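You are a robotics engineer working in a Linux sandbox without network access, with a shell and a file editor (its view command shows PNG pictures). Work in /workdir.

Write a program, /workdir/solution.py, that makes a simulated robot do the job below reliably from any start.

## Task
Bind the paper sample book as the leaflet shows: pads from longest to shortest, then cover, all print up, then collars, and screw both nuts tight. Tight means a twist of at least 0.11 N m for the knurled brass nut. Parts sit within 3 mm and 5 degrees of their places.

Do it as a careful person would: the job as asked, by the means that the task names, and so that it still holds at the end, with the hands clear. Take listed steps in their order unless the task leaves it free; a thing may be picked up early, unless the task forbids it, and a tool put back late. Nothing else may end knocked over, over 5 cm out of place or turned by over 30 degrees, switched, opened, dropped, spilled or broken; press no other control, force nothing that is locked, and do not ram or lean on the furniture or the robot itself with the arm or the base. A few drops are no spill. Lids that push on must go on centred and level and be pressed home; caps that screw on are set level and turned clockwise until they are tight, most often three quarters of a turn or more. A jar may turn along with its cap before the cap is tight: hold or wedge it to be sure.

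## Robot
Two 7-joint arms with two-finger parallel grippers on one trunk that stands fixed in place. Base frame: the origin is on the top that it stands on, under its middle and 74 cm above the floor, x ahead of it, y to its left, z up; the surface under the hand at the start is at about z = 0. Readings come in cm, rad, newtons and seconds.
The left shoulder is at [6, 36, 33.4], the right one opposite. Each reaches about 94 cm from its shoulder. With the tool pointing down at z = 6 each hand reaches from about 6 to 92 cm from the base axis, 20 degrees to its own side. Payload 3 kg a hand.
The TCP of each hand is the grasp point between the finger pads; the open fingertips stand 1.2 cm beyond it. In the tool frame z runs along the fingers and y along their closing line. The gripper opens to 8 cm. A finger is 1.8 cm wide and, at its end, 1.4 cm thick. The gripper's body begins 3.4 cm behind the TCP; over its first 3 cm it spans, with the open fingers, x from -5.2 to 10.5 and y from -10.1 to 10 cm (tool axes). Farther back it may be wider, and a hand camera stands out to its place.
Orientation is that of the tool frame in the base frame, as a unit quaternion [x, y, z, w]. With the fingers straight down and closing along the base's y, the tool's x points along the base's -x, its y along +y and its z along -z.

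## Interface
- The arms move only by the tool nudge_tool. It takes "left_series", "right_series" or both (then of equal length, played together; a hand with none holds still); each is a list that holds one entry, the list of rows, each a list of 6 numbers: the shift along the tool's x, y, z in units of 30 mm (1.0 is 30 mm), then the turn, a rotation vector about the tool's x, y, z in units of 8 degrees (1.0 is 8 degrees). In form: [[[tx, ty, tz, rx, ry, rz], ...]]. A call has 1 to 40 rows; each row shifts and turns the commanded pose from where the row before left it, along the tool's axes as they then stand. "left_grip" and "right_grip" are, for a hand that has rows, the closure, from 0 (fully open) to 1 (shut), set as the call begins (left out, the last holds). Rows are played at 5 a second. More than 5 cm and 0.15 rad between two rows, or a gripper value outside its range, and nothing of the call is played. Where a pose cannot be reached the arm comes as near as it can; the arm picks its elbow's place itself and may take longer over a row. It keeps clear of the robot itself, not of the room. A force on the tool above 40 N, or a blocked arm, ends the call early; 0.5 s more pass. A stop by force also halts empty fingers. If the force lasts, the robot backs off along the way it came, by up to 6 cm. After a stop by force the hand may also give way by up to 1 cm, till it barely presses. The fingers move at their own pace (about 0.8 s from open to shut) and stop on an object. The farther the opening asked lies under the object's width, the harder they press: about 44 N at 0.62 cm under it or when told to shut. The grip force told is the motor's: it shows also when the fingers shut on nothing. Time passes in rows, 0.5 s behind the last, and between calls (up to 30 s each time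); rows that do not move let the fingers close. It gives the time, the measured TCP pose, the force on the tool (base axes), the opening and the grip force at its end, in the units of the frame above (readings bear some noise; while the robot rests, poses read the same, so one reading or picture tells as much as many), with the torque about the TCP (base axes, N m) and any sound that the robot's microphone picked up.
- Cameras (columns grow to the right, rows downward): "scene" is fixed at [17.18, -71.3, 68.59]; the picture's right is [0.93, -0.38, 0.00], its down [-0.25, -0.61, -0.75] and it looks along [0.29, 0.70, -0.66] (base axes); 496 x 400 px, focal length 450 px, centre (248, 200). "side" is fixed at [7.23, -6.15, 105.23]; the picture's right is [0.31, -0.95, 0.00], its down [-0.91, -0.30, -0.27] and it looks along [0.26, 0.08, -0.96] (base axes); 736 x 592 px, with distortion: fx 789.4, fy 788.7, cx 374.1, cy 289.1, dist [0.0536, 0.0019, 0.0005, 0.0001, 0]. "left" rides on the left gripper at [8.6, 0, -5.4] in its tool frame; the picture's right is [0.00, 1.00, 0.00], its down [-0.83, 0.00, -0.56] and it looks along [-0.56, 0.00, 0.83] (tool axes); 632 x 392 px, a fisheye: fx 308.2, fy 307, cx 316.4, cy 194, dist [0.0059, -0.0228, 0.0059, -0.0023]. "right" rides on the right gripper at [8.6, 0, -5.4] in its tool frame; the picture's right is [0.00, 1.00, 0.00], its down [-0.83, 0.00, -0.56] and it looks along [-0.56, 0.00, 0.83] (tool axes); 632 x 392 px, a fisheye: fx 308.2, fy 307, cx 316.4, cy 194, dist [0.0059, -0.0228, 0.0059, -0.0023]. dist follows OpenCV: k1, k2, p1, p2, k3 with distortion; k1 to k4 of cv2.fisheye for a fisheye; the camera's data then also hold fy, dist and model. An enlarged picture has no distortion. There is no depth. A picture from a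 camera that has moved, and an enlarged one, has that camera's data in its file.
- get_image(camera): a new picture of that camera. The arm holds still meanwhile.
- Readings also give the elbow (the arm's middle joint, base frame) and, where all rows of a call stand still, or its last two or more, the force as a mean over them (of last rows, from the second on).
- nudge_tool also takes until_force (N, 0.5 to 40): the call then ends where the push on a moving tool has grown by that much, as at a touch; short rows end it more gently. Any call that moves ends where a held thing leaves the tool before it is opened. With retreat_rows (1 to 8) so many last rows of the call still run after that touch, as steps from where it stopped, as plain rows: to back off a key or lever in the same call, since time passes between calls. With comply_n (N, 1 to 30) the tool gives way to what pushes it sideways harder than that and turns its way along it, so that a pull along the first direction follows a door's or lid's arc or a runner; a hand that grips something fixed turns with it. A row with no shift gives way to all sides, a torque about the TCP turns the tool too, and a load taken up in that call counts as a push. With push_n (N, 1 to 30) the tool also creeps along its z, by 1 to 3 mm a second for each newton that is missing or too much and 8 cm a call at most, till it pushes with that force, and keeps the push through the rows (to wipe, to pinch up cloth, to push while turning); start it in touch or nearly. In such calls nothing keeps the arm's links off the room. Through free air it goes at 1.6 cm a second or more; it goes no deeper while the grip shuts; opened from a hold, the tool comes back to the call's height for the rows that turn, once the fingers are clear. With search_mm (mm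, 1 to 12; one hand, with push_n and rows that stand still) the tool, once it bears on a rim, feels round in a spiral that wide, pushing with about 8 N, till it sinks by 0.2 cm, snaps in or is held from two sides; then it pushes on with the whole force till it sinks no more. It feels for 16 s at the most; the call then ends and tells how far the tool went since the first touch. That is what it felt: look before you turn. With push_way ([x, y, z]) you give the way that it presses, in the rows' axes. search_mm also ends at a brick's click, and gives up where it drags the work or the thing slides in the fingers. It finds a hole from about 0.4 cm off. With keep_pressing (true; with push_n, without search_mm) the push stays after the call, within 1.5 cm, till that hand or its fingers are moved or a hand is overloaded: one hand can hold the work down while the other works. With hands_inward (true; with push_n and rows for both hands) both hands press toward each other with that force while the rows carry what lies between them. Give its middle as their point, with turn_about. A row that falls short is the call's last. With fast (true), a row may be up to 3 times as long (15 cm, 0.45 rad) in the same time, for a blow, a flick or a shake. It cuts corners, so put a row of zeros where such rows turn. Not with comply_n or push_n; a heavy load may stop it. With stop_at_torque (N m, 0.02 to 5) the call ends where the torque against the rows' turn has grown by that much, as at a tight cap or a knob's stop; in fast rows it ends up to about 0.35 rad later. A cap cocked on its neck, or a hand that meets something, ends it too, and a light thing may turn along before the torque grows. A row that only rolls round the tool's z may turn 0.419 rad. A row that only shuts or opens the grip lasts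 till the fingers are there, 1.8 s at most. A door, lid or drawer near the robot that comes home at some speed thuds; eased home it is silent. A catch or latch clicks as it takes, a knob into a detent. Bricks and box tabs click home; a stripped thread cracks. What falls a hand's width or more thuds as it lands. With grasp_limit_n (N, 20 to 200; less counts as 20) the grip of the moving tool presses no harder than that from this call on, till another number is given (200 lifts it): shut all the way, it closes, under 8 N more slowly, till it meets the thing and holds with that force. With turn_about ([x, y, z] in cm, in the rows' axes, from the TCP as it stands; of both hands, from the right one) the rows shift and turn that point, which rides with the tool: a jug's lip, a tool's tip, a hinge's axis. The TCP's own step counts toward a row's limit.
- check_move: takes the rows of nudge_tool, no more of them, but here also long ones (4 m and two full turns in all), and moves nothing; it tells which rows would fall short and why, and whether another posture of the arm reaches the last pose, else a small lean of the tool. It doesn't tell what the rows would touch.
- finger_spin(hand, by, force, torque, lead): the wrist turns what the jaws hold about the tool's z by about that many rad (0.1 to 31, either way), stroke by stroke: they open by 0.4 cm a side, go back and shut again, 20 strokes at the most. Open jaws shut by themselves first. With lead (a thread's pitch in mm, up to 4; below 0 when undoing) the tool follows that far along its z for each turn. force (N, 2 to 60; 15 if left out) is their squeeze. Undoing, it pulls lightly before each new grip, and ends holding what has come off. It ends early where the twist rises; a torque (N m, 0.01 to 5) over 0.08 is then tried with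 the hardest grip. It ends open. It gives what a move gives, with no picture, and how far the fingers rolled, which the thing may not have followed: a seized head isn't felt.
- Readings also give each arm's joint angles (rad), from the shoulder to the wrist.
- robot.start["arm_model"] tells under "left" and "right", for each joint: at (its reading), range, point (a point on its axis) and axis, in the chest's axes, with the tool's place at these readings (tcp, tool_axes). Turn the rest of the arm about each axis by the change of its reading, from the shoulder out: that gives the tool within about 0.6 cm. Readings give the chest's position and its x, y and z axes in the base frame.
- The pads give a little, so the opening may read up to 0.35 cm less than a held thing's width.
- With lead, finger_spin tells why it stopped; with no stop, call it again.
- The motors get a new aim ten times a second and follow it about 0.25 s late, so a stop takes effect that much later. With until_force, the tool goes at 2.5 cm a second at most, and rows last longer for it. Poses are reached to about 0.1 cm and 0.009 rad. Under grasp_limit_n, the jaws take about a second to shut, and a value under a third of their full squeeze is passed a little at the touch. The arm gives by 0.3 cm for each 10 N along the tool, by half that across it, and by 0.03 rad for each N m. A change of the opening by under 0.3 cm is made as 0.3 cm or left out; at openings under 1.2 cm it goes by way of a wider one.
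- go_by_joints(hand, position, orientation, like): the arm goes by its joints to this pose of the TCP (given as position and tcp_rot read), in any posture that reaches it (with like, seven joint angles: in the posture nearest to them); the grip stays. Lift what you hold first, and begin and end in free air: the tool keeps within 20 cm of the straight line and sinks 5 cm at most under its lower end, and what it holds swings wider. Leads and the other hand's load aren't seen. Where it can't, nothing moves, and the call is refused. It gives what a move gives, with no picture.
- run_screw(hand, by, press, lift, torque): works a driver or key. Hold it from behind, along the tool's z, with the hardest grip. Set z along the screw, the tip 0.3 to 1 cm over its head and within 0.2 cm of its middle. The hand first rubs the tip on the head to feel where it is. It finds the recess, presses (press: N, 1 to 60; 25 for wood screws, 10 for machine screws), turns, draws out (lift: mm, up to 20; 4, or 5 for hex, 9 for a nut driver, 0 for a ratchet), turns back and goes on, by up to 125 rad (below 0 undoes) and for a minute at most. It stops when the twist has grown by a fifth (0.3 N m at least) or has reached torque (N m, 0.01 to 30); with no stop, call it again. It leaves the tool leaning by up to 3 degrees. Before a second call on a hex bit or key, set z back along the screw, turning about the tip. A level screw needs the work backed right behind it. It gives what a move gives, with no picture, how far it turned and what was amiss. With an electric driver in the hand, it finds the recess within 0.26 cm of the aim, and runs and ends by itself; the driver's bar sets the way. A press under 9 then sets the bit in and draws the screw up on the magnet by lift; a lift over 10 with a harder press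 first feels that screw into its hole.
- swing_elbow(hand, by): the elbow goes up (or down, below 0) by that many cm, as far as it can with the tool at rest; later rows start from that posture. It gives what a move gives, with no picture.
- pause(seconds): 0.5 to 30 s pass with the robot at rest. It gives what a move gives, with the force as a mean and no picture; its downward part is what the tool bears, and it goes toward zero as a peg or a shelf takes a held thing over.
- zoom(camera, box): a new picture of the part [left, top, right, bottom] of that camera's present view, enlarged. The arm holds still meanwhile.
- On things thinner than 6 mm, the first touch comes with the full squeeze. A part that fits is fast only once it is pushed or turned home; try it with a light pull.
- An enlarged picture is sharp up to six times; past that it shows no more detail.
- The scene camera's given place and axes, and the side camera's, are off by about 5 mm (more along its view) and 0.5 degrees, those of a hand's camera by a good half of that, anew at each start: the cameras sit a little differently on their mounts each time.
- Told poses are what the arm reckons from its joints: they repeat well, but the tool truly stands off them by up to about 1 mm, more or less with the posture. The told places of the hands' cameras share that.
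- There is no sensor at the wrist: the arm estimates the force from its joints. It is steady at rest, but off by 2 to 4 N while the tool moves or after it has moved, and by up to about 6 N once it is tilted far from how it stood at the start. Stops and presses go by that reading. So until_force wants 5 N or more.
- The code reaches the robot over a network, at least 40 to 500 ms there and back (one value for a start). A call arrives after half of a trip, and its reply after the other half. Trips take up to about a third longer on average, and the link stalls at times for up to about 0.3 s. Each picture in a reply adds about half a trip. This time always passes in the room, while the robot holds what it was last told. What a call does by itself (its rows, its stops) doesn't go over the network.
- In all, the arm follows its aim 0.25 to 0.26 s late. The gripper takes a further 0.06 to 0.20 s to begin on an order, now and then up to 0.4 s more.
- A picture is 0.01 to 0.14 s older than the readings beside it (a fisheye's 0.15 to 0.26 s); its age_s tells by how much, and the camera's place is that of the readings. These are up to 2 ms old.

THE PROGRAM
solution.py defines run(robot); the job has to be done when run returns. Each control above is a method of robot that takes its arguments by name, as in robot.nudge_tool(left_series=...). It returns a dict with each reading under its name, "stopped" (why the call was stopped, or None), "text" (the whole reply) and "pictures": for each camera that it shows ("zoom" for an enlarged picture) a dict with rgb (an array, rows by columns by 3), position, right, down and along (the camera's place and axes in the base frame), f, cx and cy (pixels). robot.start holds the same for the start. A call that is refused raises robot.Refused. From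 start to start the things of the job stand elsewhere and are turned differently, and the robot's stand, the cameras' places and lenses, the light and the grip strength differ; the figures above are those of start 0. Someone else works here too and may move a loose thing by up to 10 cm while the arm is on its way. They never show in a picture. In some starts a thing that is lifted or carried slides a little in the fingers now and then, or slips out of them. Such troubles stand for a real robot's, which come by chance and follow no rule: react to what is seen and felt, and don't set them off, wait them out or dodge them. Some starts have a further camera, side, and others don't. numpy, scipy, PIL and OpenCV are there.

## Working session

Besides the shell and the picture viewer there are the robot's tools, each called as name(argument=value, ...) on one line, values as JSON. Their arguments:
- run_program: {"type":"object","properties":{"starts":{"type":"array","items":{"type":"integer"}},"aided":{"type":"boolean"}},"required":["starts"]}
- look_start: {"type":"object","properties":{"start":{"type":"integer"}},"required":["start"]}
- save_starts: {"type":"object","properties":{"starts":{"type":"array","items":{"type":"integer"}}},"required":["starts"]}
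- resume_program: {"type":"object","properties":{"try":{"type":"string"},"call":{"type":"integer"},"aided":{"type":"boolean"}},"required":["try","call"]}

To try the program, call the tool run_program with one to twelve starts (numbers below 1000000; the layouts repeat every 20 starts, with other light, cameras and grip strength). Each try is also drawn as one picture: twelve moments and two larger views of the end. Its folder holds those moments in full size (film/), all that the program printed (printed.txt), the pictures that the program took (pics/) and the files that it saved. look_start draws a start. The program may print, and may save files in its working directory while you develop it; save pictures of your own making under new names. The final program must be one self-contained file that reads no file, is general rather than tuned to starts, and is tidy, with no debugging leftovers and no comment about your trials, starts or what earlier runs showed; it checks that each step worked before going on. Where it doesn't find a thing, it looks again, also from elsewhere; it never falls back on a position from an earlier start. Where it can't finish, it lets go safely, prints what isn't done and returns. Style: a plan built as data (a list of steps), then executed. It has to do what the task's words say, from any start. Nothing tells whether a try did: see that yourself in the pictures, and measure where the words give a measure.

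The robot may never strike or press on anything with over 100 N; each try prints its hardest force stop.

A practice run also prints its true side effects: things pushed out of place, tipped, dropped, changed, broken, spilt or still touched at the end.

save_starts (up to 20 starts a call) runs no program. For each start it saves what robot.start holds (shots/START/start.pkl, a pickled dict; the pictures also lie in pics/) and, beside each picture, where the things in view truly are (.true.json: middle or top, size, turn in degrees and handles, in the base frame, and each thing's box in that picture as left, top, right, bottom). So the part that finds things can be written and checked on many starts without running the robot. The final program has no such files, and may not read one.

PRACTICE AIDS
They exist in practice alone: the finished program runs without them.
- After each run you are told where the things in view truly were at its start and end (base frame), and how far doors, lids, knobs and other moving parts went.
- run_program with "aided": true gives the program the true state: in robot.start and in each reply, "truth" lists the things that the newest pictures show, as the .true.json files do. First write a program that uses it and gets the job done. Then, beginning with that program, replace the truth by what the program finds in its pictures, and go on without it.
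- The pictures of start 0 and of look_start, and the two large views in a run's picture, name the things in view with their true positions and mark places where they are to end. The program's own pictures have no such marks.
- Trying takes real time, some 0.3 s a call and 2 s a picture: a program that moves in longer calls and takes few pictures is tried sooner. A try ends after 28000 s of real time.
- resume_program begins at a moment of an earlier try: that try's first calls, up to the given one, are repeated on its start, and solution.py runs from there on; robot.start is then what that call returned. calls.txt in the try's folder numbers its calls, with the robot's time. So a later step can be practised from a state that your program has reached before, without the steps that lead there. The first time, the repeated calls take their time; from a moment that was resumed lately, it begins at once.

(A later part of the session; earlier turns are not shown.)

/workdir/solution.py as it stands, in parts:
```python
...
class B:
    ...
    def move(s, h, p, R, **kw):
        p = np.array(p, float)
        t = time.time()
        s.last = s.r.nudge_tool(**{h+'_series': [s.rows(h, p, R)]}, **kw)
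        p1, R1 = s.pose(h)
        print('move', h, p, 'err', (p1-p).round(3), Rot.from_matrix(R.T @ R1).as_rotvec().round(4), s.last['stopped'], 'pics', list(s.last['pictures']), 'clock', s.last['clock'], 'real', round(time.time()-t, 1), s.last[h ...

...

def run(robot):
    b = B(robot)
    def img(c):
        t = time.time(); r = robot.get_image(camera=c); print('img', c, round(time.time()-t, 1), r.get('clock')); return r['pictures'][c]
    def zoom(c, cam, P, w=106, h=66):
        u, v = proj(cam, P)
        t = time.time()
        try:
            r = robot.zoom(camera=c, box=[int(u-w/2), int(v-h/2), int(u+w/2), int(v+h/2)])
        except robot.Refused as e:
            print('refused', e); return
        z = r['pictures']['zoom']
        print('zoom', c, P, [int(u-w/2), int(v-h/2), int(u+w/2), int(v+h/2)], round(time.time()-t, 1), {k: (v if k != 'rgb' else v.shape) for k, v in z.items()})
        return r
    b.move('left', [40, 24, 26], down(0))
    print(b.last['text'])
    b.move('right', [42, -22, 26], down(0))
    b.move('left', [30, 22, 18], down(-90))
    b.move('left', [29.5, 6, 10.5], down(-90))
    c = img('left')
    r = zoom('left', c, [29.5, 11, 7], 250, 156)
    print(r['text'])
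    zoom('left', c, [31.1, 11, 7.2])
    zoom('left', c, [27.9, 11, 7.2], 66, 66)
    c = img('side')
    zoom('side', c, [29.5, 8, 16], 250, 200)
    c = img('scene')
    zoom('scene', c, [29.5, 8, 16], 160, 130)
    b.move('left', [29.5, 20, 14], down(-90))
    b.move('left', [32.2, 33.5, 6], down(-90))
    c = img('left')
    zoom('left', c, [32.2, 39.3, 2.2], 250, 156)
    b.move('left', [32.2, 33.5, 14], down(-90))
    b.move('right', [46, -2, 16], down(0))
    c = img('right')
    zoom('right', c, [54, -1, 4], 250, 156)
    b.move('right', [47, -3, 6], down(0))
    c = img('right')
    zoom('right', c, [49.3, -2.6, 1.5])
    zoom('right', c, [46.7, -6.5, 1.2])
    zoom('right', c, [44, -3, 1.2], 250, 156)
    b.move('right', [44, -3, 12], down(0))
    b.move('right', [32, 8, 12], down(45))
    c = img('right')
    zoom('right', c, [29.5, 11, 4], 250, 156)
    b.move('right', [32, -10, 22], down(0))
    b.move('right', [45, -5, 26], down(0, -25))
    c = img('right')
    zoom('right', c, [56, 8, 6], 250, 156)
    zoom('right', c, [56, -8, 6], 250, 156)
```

View /workdir/v/m.png

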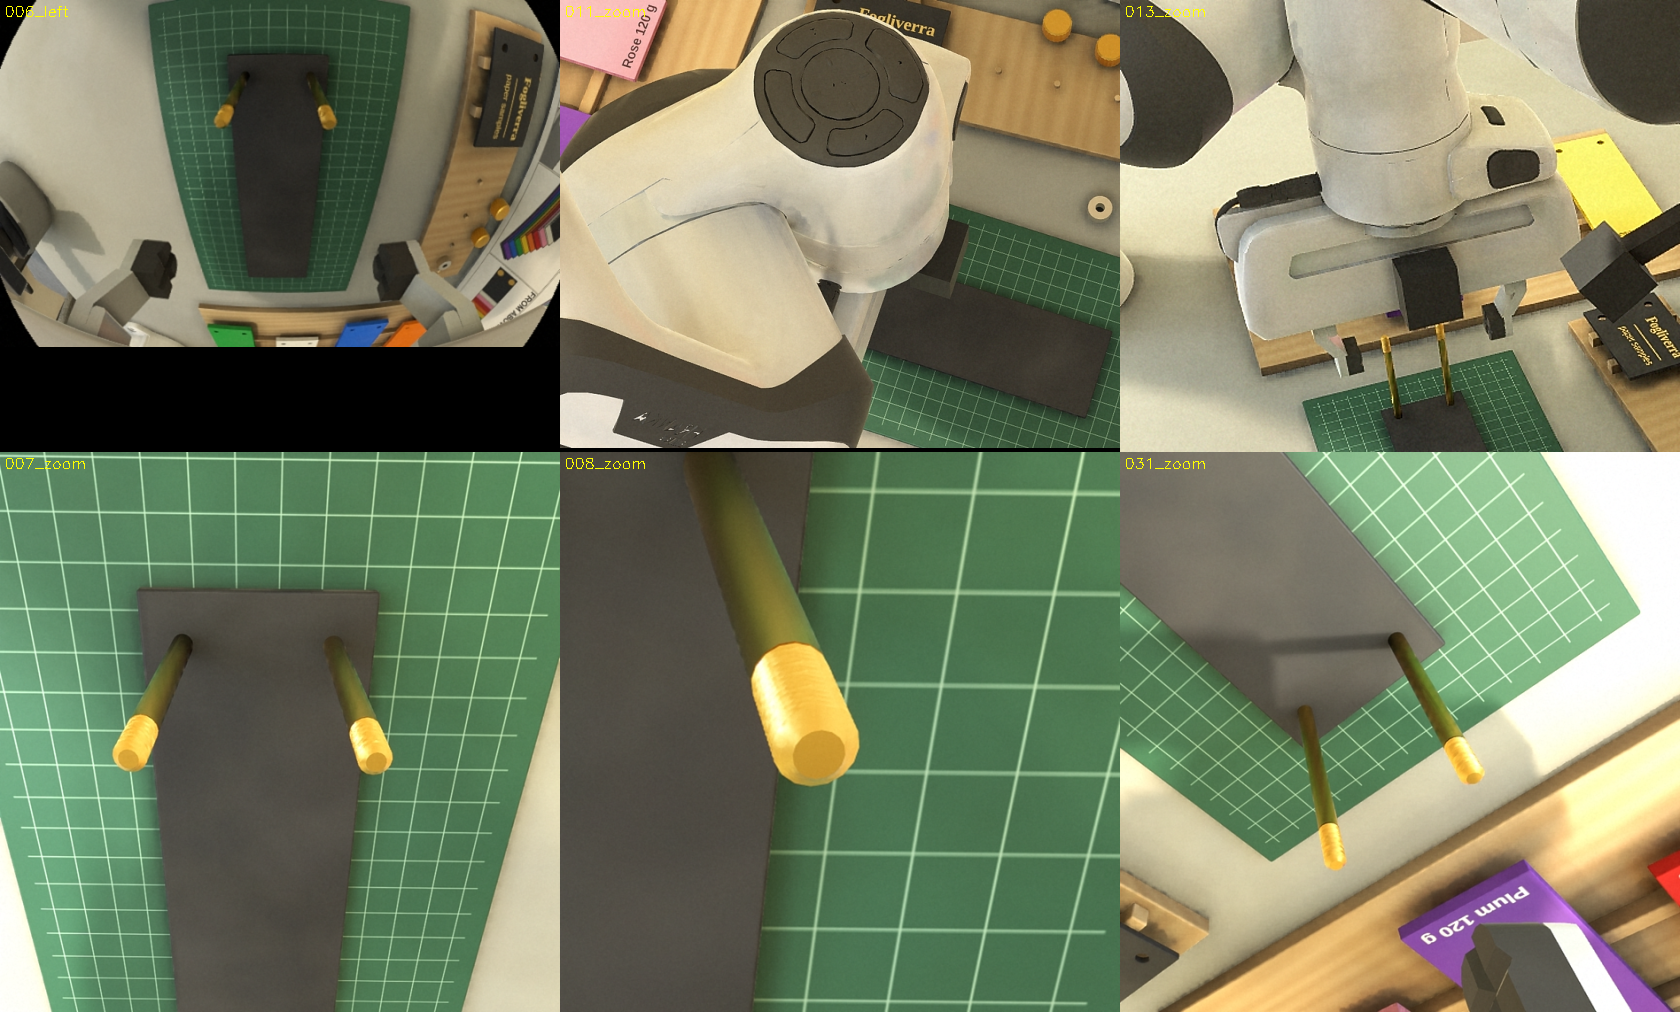

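View /workdir/v/m2.png

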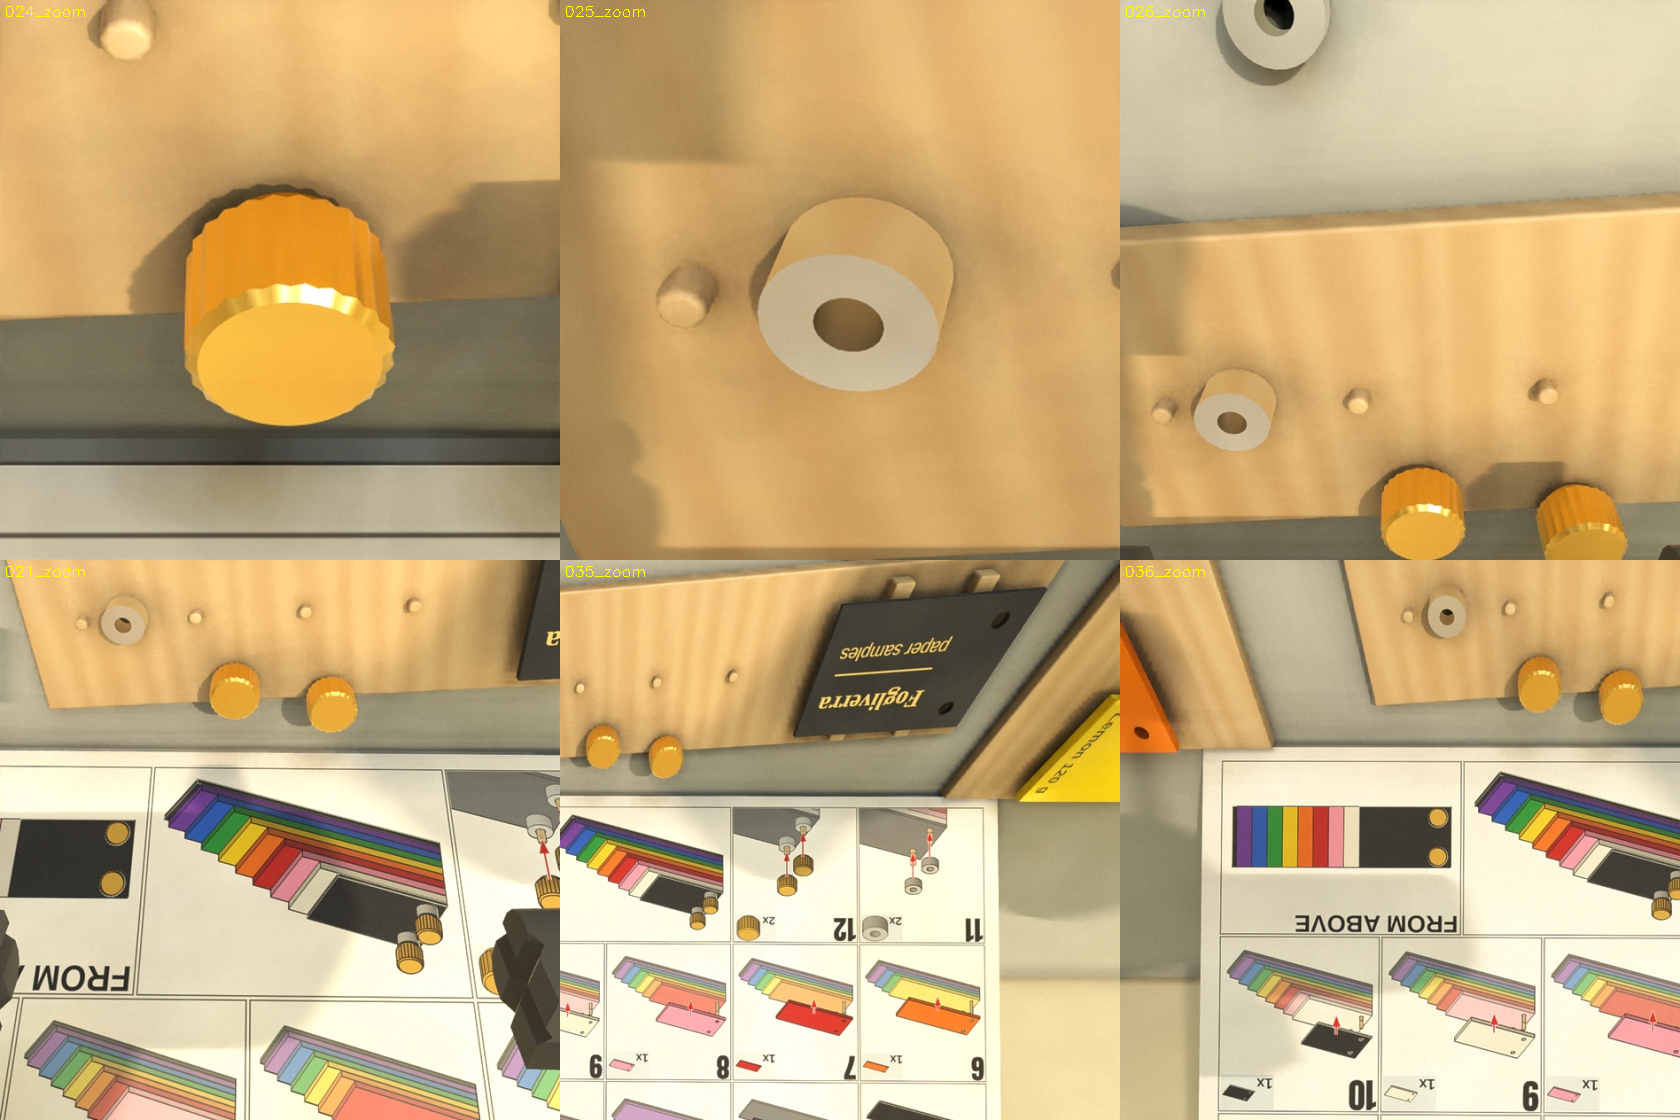

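```bash
cd /workdir; cat > kin.py <<'EOF'
import numpy as np, pickle
from scipy.spatial.transform import Rotation as Rot
from scipy.optimize import least_squares
S=pickle.load(open('shots/0/start.pkl','rb'))
def down(yaw, pitch=0.0, roll=0):
    return (Rot.from_euler('z', yaw, degrees=True) * Rot.from_matrix(np.diag([-1., 1, -1])) * Rot.from_euler('y', pitch, degrees=True)* Rot.from_euler('x', roll, degrees=True)).as_matrix()
def rot(a,t):
    K=np.array([[0,-a[2],a[1]],[a[2],0,-a[0]],[-a[1],a[0],0]])
    return np.eye(3)+np.sin(t)*K+(1-np.cos(t))*K@K
class Arm:
    def __init__(s,h):
        m=S['arm_model'][h]; s.at=np.array(m['at']); s.rng=np.array(m['range']); s.pt=np.array(m['point'])+[0,0,33.4]
        s.ax=np.array(m['axis']); s.ax/=np.linalg.norm(s.ax,axis=1)[:,None]; s.tcp=np.array(m['tcp'])+[0,0,33.4]
        s.R=Rot.from_matrix(np.array(m['tool_axes']).T).as_matrix()
    def fk(s,q,full=False):
        R=np.eye(3); t=np.zeros(3); P=[];A=[]
        for i in range(7):
            P.append(R@s.pt[i]+t); A.append(R@s.ax[i])
            Ri=rot(s.ax[i],q[i]-s.at[i]); t=t+R@(s.pt[i]-Ri@s.pt[i]); R=R@Ri
        p=R@s.tcp+t
        if full: return p,R@s.R,np.array(P),np.array(A)
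        return p,R@s.R
    def ik(s,p,R,q0,it=60):
        q=np.array(q0,float)
        for _ in range(it):
            pp,RR,P,A=s.fk(q,True)
            e=np.r_[(p-pp)/30,Rot.from_matrix(R@RR.T).as_rotvec()]
            if np.linalg.norm(e)<1e-4: return q
            J=np.vstack([np.cross(A,pp-P).T/30,A.T])
            dq=J.T@np.linalg.solve(J@J.T+1e-3*np.eye(6),e)
            dq*=min(1,0.5/np.abs(dq).max())
            q=np.clip(q+dq,s.rng[:,0],s.rng[:,1])
        return None
    def margin(s,q): return np.minimum(q-s.rng[:,0],s.rng[:,1]-q).min()
    def sols(s,p,R,n=60,seed=0):
        rs=np.random.RandomState(seed); out=[]
        for _ in range(n):
            q=s.ik(np.array(p,float),R,rs.uniform(s.rng[:,0],s.rng[:,1]))
            if q is not None: out.append(q)
        return sorted(out,key=lambda q:-s.margin(q))
if __name__=='__main__':
    np.set_printoptions(precision=2,suppress=True,linewidth=200)
    L,Rr=Arm('left'),Arm('right')
    print(L.fk([2.063, 0.059, -1.119, 2.784, 0.157, 0.339, -0.773]))
    for nm,A,yaw,pts in [('left',L,-90,[(23.6,30.5),(23.6,25.5),(32.2,33),(32.2,28),(29.5,5),(29.5,10)]),('right',Rr,90,[(23.6,-26.5),(23.6,-31.5),(32.2,-29),(32.2,-34),(29.5,5),(29.5,0)])]:
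        for x,y in pts:
            for z in (2.8,11):
                so=A.sols([x,y,z],down(yaw))
                print(nm,x,y,z,len(so))
                for q in so[:2]: print('     ',q,round(A.margin(q),2),A.fk(q,True)[2][3],A.fk(q,True)[2][4])
EOF
python3 kin.py
```

```text
(array([29.44,  6.04, 10.45]), array([[-0.,  1., -0.],
       [ 1.,  0.,  0.],
       [ 0., -0., -1.]]))
left 23.6 30.5 2.8 4
      [ 0.73  0.25 -0.07  2.91  2.34  0.02 -3.25] 0.13 [18.13 25.94 62.01] [24.54 21.76 23.49]
      [ 0.79  0.25 -0.11  2.92  2.3   0.04 -3.19] 0.12 [17.68 25.55 62.06] [24.03 21.72 23.49]
left 23.6 30.5 11 5
      [ 2.17  0.13 -2.02  2.87 -2.78 -0.35  1.39] 0.08 [11.77 31.24 65.19] [32.25 32.1  31.69]
      [-1.27 -0.45  1.26  2.99 -2.15 -0.51  0.59] 0.04 [10.13 22.87 63.02] [28.52 37.8  31.69]
left 23.6 25.5 2.8 5
      [ 0.86  0.26  0.03  2.88  2.21 -0.01 -2.89] 0.16 [16.31 23.69 61.85] [21.44 16.98 23.5 ]
      [ 0.93  0.25 -0.03  2.89  2.16  0.01 -2.82] 0.14 [15.65 23.35 61.93] [20.84 17.15 23.49]
left 23.6 25.5 11 4
      [ 2.03  0.38 -1.77  2.91 -2.24 -0.48  0.97] 0.09 [ 8.77 23.23 63.34] [30.88 30.45 31.69]
      [-0.93  0.47  1.76  2.93  2.12 -0.54 -2.91] 0.03 [20.14 41.48 62.32] [21.57 16.95 31.69]
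left 32.2 33 2.8 22
      [-2.62 -0.38  2.46  2.78 -1.79 -0.24  0.1 ] 0.25 [23.97 31.6  60.31] [33.11 41.75 23.49]
      [-0.66  0.28  0.4   2.88 -1.56  0.11 -0.28] 0.16 [20.68 43.29 61.65] [29.78 41.46 23.49]
left 32.2 33 11 14
      [-2.01  1.15  1.6   3.02 -1.49  1.16 -0.58] 0.02 [ 1.1  65.54 46.43] [27.39 40.37 31.69]
      [-0.86 -0.83  1.43  3.03  1.33  0.85 -2.29] 0.01 [-2.45 13.57 55.59] [25.55 27.25 31.69]
left 32.2 28 2.8 25
      [-2.18 -0.5   2.24  2.76 -1.69 -0.39  0.26] 0.19 [22.6  23.62 58.65] [34.43 36.51 23.49]
      [-1.33 -0.59  2.09  2.87  1.65  0.5  -2.39] 0.17 [ 8.01 14.   57.46] [26.22 21.56 23.49]
left 32.2 28 11 16
      [-1.79  1.51  1.51  2.98 -1.62  1.5  -0.38] 0.05 [ 7.01 68.62 34.77] [28.93 36.17 31.69]
      [-1.79  1.09  1.6   2.99 -1.46  1.1  -0.39] 0.05 [ 8.02 64.99 48.31] [28.84 36.13 31.69]
left 29.5 5 2.8 31
      [-0.78 -0.95  2.    2.57  1.53  0.84 -1.63] 0.47 [-8.43 11.17 48.96] [20.72  4.53 23.49]
      [-0.63  1.18  1.22  2.57 -1.64  1.06  0.32] 0.47 [35.12 47.45 42.75] [32.31 13.34 23.49]
left 29.5 5 11 34
      [-0.53 -1.24  1.65  2.63  1.47  1.24 -1.56] 0.4 [-15.82  13.78  43.23] [20.71  5.12 31.69]
      [-0.55 -0.99  1.67  2.64  1.35  1.03 -1.53] 0.4 [-12.72  14.96  49.94] [20.71  5.41 31.69]
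left 29.5 10 2.8 32
      [-0.65  0.85  1.13  2.68 -1.56  0.74  0.28] 0.36 [31.23 45.78 51.69] [31.94 18.46 23.49]
      [-0.84 -0.82  2.03  2.68  1.54  0.71 -1.75] 0.36 [-5.57 12.03 52.34] [20.85  8.44 23.49]
left 29.5 10 11 35
      [-0.49 -1.37  1.62  2.75  1.54  1.37 -1.66] 0.29 [-17.49  14.08  39.28] [20.74  9.22 31.69]
      [-0.51 -1.08  1.62  2.75  1.41  1.1  -1.64] 0.28 [-14.51  15.22  48.05] [20.72  9.42 31.69]
right 23.6 -26.5 2.8 5
      [ 0.83  0.26  0.01  2.88  2.25 -0.   -2.98] 0.15 [ 16.72 -24.13  61.88] [ 22.18 -17.81  23.5 ]
      [ 0.87  0.25 -0.01  2.89  2.22  0.   -2.94] 0.15 [ 16.39 -23.94  61.92] [ 21.83 -17.87  23.5 ]
right 23.6 -26.5 11 4
      [ 2.07  0.2  -1.77  2.85 -2.6  -0.38  1.35] 0.19 [ 10.91 -28.08  64.7 ] [ 32.2  -28.39  31.7 ]
      [-1.    0.46  1.79  2.95  2.12 -0.54 -2.94] 0.04 [ 19.57 -42.17  62.46] [ 21.87 -17.86  31.7 ]
right 23.6 -31.5 2.8 4
      [ 0.7   0.25 -0.09  2.92  2.34  0.03 -3.3 ] 0.12 [ 18.44 -26.45  62.05] [ 24.98 -22.8   23.5 ]
      [ 0.76  0.24 -0.13  2.93  2.31  0.04 -3.24] 0.11 [ 18.   -26.04  62.1 ] [ 24.47 -22.73  23.5 ]
right 23.6 -31.5 11 5
      [ 2.15  0.14 -2.05  2.88 -2.77 -0.35  1.31] 0.1 [ 11.78 -31.47  65.23] [ 32.11 -33.77  31.7 ]
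      [-1.3  -0.44  1.23  3.   -2.16 -0.5   0.55] 0.04 [ 10.63 -23.44  63.2 ] [ 28.19 -39.01  31.7 ]
right 32.2 -29 2.8 24
      [-2.25 -0.48  2.27  2.77 -1.7  -0.36  0.21] 0.22 [ 23.01 -25.12  59.07] [ 34.02 -37.61  23.5 ]
      [-1.39 -0.55  2.11  2.87  1.65  0.47 -2.44] 0.16 [  9.37 -14.84  58.05] [ 26.49 -22.29  23.5 ]
right 32.2 -29 11 14
      [-1.85  1.56  1.5   2.99 -1.64  1.55 -0.42] 0.04 [  5.35 -68.66  33.09] [ 28.59 -37.03  31.7 ]
      [-1.84  1.1   1.6   2.99 -1.46  1.11 -0.43] 0.04 [  6.6  -65.25  47.92] [ 28.54 -37.    31.7 ]
right 32.2 -34 2.8 22
      [-0.53  0.26  0.24  2.88 -1.55  0.06 -0.31] 0.15 [ 20.83 -42.32  61.81] [ 29.48 -42.37  23.5 ]
      [-0.16  0.26 -0.09  2.89 -1.48 -0.02 -0.34] 0.15 [ 21.58 -39.36  61.91] [ 29.26 -42.3   23.5 ]
right 32.2 -34 11 14
      [-2.06  1.16  1.6   3.02 -1.49  1.17 -0.62] 0.02 [ -0.21 -65.45  46.09] [ 27.1  -41.18  31.7 ]
      [-0.91 -1.71  1.69  3.02  1.71  1.7  -2.36] 0.01 [-6.79 -6.44 27.97] [ 25.98 -27.76  31.7 ]
right 29.5 5 2.8 32
      [-0.97 -0.83  2.17  2.34  1.26  0.7  -1.35] 0.7 [ -3.34 -10.34  51.33] [20.9   3.09 23.5 ]
      [-0.81 -1.07  2.    2.32  1.45  0.93 -1.41] 0.66 [-8.89 -9.6  45.56] [20.81  3.57 23.5 ]
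right 29.5 5 11 32
      [-0.66 -1.01  1.77  2.38  1.28  1.04 -1.34] 0.66 [-10.7  -12.64  48.97] [20.93  2.97 31.7 ]
      [-0.68 -0.93  1.8   2.39  1.23  0.98 -1.32] 0.65 [ -9.46 -13.08  50.79] [20.97  2.8  31.7 ]
right 29.5 0 2.8 30
      [-0.76 -1.06  1.97  2.45  1.52  0.94 -1.52] 0.58 [ -9.98 -10.41  45.91] [20.71 -0.48 23.5 ]
      [-0.84 -0.92  2.05  2.46  1.43  0.8  -1.5 ] 0.58 [ -6.96 -10.69  49.48] [20.71 -0.6  23.5 ]
right 29.5 0 11 33
      [-0.58 -1.12  1.69  2.51  1.38  1.14 -1.45] 0.53 [-13.57 -13.28  46.35] [20.75 -1.04 31.7 ]
      [-0.62 -0.91  1.74  2.52  1.26  0.96 -1.41] 0.52 [-10.35 -14.47  51.74] [20.81 -1.42 31.7 ]
```

```bash
cd /workdir; python3 - <<'EOF'
src=open('solution.py').read()
head=src[:src.index('def run(robot)')]
open('head0.py','w').write(head)
open('solution.py','w').write(head+'''
def run(robot):
    b = B(robot)
    T = {t['name']: t for t in robot.start['truth']}
    def check(h, pts):
        keep = b.last
        rows = []
        for p, R in pts:
            rows += b.rows(h, np.array(p, float), R, 4.9)
            b.last = dict(b.last); b.last[h+'_position'] = p; b.last[h+'_tcp_rot'] = Rot.from_matrix(R).as_quat()
        b.last = keep
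        r = robot.check_move(**{h+'_series': [rows]})
        print('check', h, [np.round(p, 1).tolist() for p, R in pts], len(rows), {k: v for k, v in r.items() if k not in ('pictures',)})
    b.move('left', [45, 48, 50], down(0))
    b.move('right', [40, -20, 26], down(45))
    b.move('right', [32, 0, 13], down(90))
    red = T['red paper pad']['centre']; pu = T['purple paper pad']['centre']
    for d in (4, 6, 8):
        y = red[1]+5.1-d
        check('right', [([red[0], y, 12], down(90)), ([red[0], y, 2.8], down(90))])
    for d in (6, 8):
        y = pu[1]+8.6-d
        check('right', [([pu[0], y, 12], down(90)), ([pu[0], y, 2.8], down(90))])
    b.move('right', [red[0]+3, red[1]-3, 12], down(90))
    b.move('right', [red[0], red[1]-1, 6], down(90))
    robot.get_image(camera='scene'); robot.get_image(camera='side'); robot.get_image(camera='right')
    b.move('right', [32, 10, 13], down(90))
    # small steps
    for ax in (0, 1, 2, 5, 3):
        for d in (0.02, 0.02, 0.02, 0.05, 0.05, 0.1, -0.02, -0.02, -0.05, -0.05, -0.1, 0, 0):
            row = [0.0]*6; row[ax] = d/3 if ax < 3 else np.degrees(d/10)/8
            b.last = robot.nudge_tool(right_series=[[row]])
            print(ax, d, b.last['right_position'], b.last['right_tcp_rot'], b.last['right_joint angles'])
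    b.move('right', [40, -20, 26], down(45))
    b.move('right', [45, -48, 50], down(0))
    b.move('left', [40, 20, 26], down(-45))
    b.move('left', [32, 0, 13], down(-90))
    g = T['green paper pad']['centre']; w = T['white paper pad']['centre']; bl = T['blue paper pad']['centre']
    for d in (4, 5.5):
        y = g[1]+7.2-d
        check('left', [([g[0], y, 12], down(-90)), ([g[0], y, 2.8], down(-90))])
    for c, y in ((w, w[1]), (bl, bl[1]+2.4)):
        check('left', [([c[0], y, 12], down(-90)), ([c[0], y, 2.8], down(-90))])
    b.move('left', [g[0]+3, g[1]+3, 12], down(-90))
    b.move('left', [g[0], g[1]+1.7, 6], down(-90))
    robot.get_image(camera='scene'); robot.get_image(camera='side'); robot.get_image(camera='left')
''')
EOF
```

```text
(no output)
```

run_program(starts=[6,19], aided=true)

```text
start 6: the program ran to its end; ended at 89 s after 92 calls; force stops 0; side effects: none; picture: runs/003_start6/film.png
truly, at the start (base frame, cm): back board with posts middle [29.5, 7.0, 3.9], turned -90.0 degrees; purple paper pad middle [31.4, 34.1, 1.9], turned -89.0 degrees; blue paper pad middle [41.1, -22.7, 1.9], turned -89.0 degrees; green paper pad middle [23.9, -23.0, 1.9], turned -89.0 degrees; yellow paper pad middle [48.6, 34.5, 1.9], turned -89.0 degrees; orange paper pad middle [49.7, -22.5, 1.9], turned -89.0 degrees; red paper pad middle [22.8, 34.0, 1.9], turned -89.0 degrees; pink paper pad middle [40.0, 34.3, 1.9], turned -89.0 degrees; white paper pad middle [32.5, -22.8, 1.9], turned -89.0 degrees; front cover middle [44.0, 15.5, 1.8], turned -90.0 degrees; steel collar middle [39.2, -7.9, 0.4], turned 150.0 degrees; steel collar middle [49.5, 13.6, 0.4], turned -99.0 degrees; knurled brass nut middle [49.5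, 19.5, 0.7], turned 167.0 degrees; knurled brass nut middle [38.9, 2.9, 0.7], turned 19.0 degrees; sample book leaflet middle [62.4, 6.2, 13.3], turned -89.0 degrees; cover board middle [44.0, 7.0, 0.8], turned -90.0 degrees
truly, at the end (base frame, cm): back board with posts middle [29.5, 7.0, 3.9], turned -90.0 degrees; purple paper pad middle [31.4, 34.1, 1.9], turned -89.0 degrees; blue paper pad middle [41.1, -22.7, 1.9], turned -89.0 degrees; green paper pad middle [23.9, -23.0, 1.9], turned -89.0 degrees; yellow paper pad middle [48.6, 34.5, 1.9], turned -89.0 degrees; orange paper pad middle [49.7, -22.5, 1.9], turned -89.0 degrees; red paper pad middle [22.8, 34.0, 1.9], turned -89.0 degrees; pink paper pad middle [40.0, 34.3, 1.9], turned -89.0 degrees; white paper pad middle [32.5, -22.8, 1.9], turned -89.0 degrees; front cover middle [44.0, 15.5, 1.8], turned -90.0 degrees; steel collar middle [39.2, -7.9, 0.4], turned 150.0 degrees; steel collar middle [49.5, 13.6, 0.4], turned -99.0 degrees; knurled brass nut middle [49.5, 19.5, 0.7], turned 167.0 degrees; knurled brass nut middle [38.9, 2.9, 0.7], turned 19.0 degrees; right pad board middle [36.8, -22.8, 0.8], turned -89.0 degrees; green work mat middle [29.5, 7.0, 0.2], turned -90.0 degrees
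'back board with posts', 'centre': [29.5, 7.0, 3.9], 'size': [20.0, 5.6, 7.2], 'yaw': -90.0, 'tilt': 0, 'foot_top_z': [0.3, 7.5]}, {'name': 'purple paper pad', 'centre': [31.4, 34.1, 1.9], 'size': [19.6, 5.6, 0.6], 'yaw': -89.0, 'tilt': 0, 'foot_top_z': [1.6, 2.2]}, {'name': 'blue paper pad', 'centre': [41.1, -22.7, 1.9], 'size': [18.2, 5.6, 0.6], 'yaw': -89.0, 'tilt': 0, 'foot_top_z': [1.6, 2.2]}, {'name': 'green paper pad', 'centre': [23.9, -23.0, 1.9], 'size': [16.8, 5.6, 0.6], 'yaw': -89.0, 'tilt': 0, 'foot_top_z': [1.6, 2.2]}, {'name': 'yellow paper pad', 'centre': [48.6, 34.5, 1.9], 'size': [15.4, 5.6, 0.6], 'yaw': -89.0, 'tilt': 0, 'foot_top_z': [1.6, 2.2]}, {'name': 'orange paper pad', 'centre': [49.7, -22.5, 1.9], 'size': [14.0, 5.6, 0.6], 'yaw': -89.0, 'tilt': 0, 'foot_top_z': [1.6, 2.2]}, {'name': 'red paper pad', 'centre': [22.8, 34.0, 1.9], 'size': [12.6, 5.6, 0.6], 'yaw': -89.0, 'tilt': 0, 'foot_top_z': [1.6, 2.2]}, {'name': 'pink paper pad', 'centre': [40.0, 34.3, 1.9], 'size': [11.2, 5.6, 0.6], 'yaw': -89.0, 'tilt': 0, 'foot_top_z': [1.6, 2.2]}, {'name': 'front cover', 'centre': [44.0, 15.5, 1.8], 'size': [8.4, 5.6, 0.3], 'yaw': -90.0, 'tilt': 0, 'foot_top_z': [1.6, 1.9]}, {'name': 'steel collar', 'centre': [39.2, -7.9, 0.4], 'size': [1.5, 1.5, 0.8], 'yaw': 150.0, 'tilt': 0, 'foot_top_z': [0.0, 0.8]}, {'name': 'steel collar', 'centre': [49.5, 13.6, 0.4], 'size': [1.5, 1.5, 0.8], 'yaw': -99.0, 'tilt': 0, 'foot_top_z': [0.0, 0.8]}, {'name': 'knurled brass nut', 'centre': [49.5, 19.5, 0.7], 'size': [1.8, 1.7, 1.4], 'yaw': 167.0, 'tilt': 0, 'foot_top_z': [0.0, 1.5]}, {'name': 'knurled brass nut', 'centre': [38.9, 2.9, 0.7], 'size': [1.8, 1.7, 1.4], 'yaw': 19.0, 'tilt': 0, 'foot_top_z': [0.0, 1.5]}, {'name': 'green work mat', 'centre': [29.5, 7.0, 0.2], 'size':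 [27.0, 15.0, 0.3], 'yaw': -90.0, 'tilt': 0, 'foot_top_z': [0.0, 0.3]}, {'name': 'cover board', 'centre': [44.0, 7.0, 0.8], 'size': [27.0, 7.5, 1.6], 'yaw': -90.0, 'tilt': 0, 'foot_top_z': [0.0, 1.6]}, {'name': 'right pad board', 'centre': [36.8, -22.8, 0.8], 'size': [22.0, 33.0, 1.6], 'yaw': -89.0, 'tilt': 0, 'foot_top_z': [0.0, 1.6]}]}
move left [ 26.9 -20.   12. ] err [0.13 0.01 0.  ] [-0.0028 -0.     -0.0057] None pics [] clock 87.0 real 1.3 [0.81, 0.49, 0.408, 2.032, -0.305, 0.677, -0.15] [-0.2, 0.5, 1.1]
move left [ 23.9 -21.3   6. ] err [ 0.02  0.11 -0.02] [-0.0014  0.0042  0.0028] None pics [] clock 88.2 real 0.8 [0.902, 0.621, 0.358, 2.002, -0.384, 0.586, -0.051] [0.5, -0.3, 0.6]

start 19: the program ran to its end; ended at 79 s after 92 calls; force stops 0; side effects: none; picture: runs/003_start19/film.png
truly, at the start (base frame, cm): back board with posts middle [29.5, -3.0, 3.9], turned -90.0 degrees; purple paper pad middle [32.3, 23.7, 1.9], turned -90.0 degrees; blue paper pad middle [40.9, -33.3, 1.9], turned -90.0 degrees; green paper pad middle [23.7, -33.3, 1.9], turned -90.0 degrees; yellow paper pad middle [49.5, 23.7, 1.9], turned -90.0 degrees; orange paper pad middle [49.5, -33.3, 1.9], turned -90.0 degrees; red paper pad middle [23.7, 23.7, 1.9], turned -90.0 degrees; pink paper pad middle [40.9, 23.7, 1.9], turned -90.0 degrees; white paper pad middle [32.3, -33.3, 1.9], turned -90.0 degrees; front cover middle [44.0, 5.5, 1.8], turned -90.0 degrees; steel collar middle [39.5, -4.0, 0.4], turned 79.0 degrees; steel collar middle [49.4, -1.9, 0.4], turned -123.0 degrees; knurled brass nut middle [38.4, -11.2, 0.9], turned 82.0 degrees; knurled brass nut middle [49.2, -17.7, 0.7], turned -65.0 degrees; sample book leaflet middle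 [62.7, -4.8, 13.3], turned -90.0 degrees; left pad board middle [36.6, 23.7, 0.8], turned -90.0 degrees
truly, at the end (base frame, cm): back board with posts middle [29.5, -3.0, 3.9], turned -90.0 degrees; purple paper pad middle [32.3, 23.7, 1.9], turned -90.0 degrees; blue paper pad middle [40.9, -33.3, 1.9], turned -90.0 degrees; green paper pad middle [23.7, -33.3, 1.9], turned -90.0 degrees; yellow paper pad middle [49.5, 23.7, 1.9], turned -90.0 degrees; orange paper pad middle [49.5, -33.3, 1.9], turned -90.0 degrees; red paper pad middle [23.7, 23.7, 1.9], turned -90.0 degrees; pink paper pad middle [40.9, 23.7, 1.9], turned -90.0 degrees; white paper pad middle [32.3, -33.3, 1.9], turned -90.0 degrees; front cover middle [44.0, 5.5, 1.8], turned -90.0 degrees; steel collar middle [39.5, -4.0, 0.4], turned 79.0 degrees; steel collar middle [49.4, -1.9, 0.4], turned -123.0 degrees; knurled brass nut middle [38.4, -11.2, 0.9], turned 82.0 degrees; knurled brass nut middle [49.2, -17.7, 0.7], turned -65.0 degrees; right pad board middle [36.6, -33.3, 0.8], turned -90.0 degrees; green work mat middle [29.5, -3.0, 0.2], turned -90.0 degrees
board with posts', 'centre': [29.5, -3.0, 3.9], 'size': [20.0, 5.6, 7.2], 'yaw': -90.0, 'tilt': 0, 'foot_top_z': [0.3, 7.5]}, {'name': 'purple paper pad', 'centre': [32.3, 23.7, 1.9], 'size': [19.6, 5.6, 0.6], 'yaw': -90.0, 'tilt': 0, 'foot_top_z': [1.6, 2.2]}, {'name': 'blue paper pad', 'centre': [40.9, -33.3, 1.9], 'size': [18.2, 5.6, 0.6], 'yaw': -90.0, 'tilt': 0, 'foot_top_z': [1.6, 2.2]}, {'name': 'green paper pad', 'centre': [23.7, -33.3, 1.9], 'size': [16.8, 5.6, 0.6], 'yaw': -90.0, 'tilt': 0, 'foot_top_z': [1.6, 2.2]}, {'name': 'yellow paper pad', 'centre': [49.5, 23.7, 1.9], 'size': [15.4, 5.6, 0.6], 'yaw': -90.0, 'tilt':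 0, 'foot_top_z': [1.6, 2.2]}, {'name': 'orange paper pad', 'centre': [49.5, -33.3, 1.9], 'size': [14.0, 5.6, 0.6], 'yaw': -90.0, 'tilt': 0, 'foot_top_z': [1.6, 2.2]}, {'name': 'red paper pad', 'centre': [23.7, 23.7, 1.9], 'size': [12.6, 5.6, 0.6], 'yaw': -90.0, 'tilt': 0, 'foot_top_z': [1.6, 2.2]}, {'name': 'pink paper pad', 'centre': [40.9, 23.7, 1.9], 'size': [11.2, 5.6, 0.6], 'yaw': -90.0, 'tilt': 0, 'foot_top_z': [1.6, 2.2]}, {'name': 'white paper pad', 'centre': [32.3, -33.3, 1.9], 'size': [9.8, 5.6, 0.6], 'yaw': -90.0, 'tilt': 0, 'foot_top_z': [1.6, 2.2]}, {'name': 'front cover', 'centre': [44.0, 5.5, 1.8], 'size': [8.4, 5.6, 0.3], 'yaw': -90.0, 'tilt': 0, 'foot_top_z': [1.6, 1.9]}, {'name': 'steel collar', 'centre': [39.5, -4.0, 0.4], 'size': [1.5, 1.5, 0.8], 'yaw': 79.0, 'tilt': 0, 'foot_top_z': [0.0, 0.8]}, {'name': 'steel collar', 'centre': [49.4, -1.9, 0.4], 'size': [1.5, 1.5, 0.8], 'yaw': -123.0, 'tilt': 0, 'foot_top_z': [0.0, 0.8]}, {'name': 'knurled brass nut', 'centre': [38.4, -11.2, 0.9], 'size': [1.8, 1.7, 1.4], 'yaw': 82.0, 'tilt': 90, 'foot_top_z': [-0.3, 2.0]}, {'name': 'knurled brass nut', 'centre': [49.2, -17.7, 0.7], 'size': [1.8, 1.7, 1.4], 'yaw': -65.0, 'tilt': 0, 'foot_top_z': [0.0, 1.5]}, {'name': 'green work mat', 'centre': [29.5, -3.0, 0.2], 'size': [27.0, 15.0, 0.3], 'yaw': -90.0, 'tilt': 0, 'foot_top_z': [0.0, 0.3]}, {'name': 'cover board', 'centre': [44.0, -3.0, 0.8], 'size': [27.0, 7.5, 1.6], 'yaw': -90.0, 'tilt': 0, 'foot_top_z': [0.0, 1.6]}]}
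move left [ 26.7 -30.3  12. ] err [ 0.11 -0.02 -0.1 ] [-0.0028 -0.     -0.0014] None pics [] clock 78.1 real 1.6 [1.089, 0.714, 0.211, 1.602, -0.188, 0.845, -0.194] [0.2, 2.1, 1.0]
move left [ 23.7 -31.6   6. ] err [2.   0.83 3.72] [-0.0042 -0.0042 -0.0028] None pics [] clock 79.1 real 0.7 [1.058, 0.763, 0.269, 1.592, -0.258, 0.817, -0.136] [0.4, 0.2, 2.0]
```

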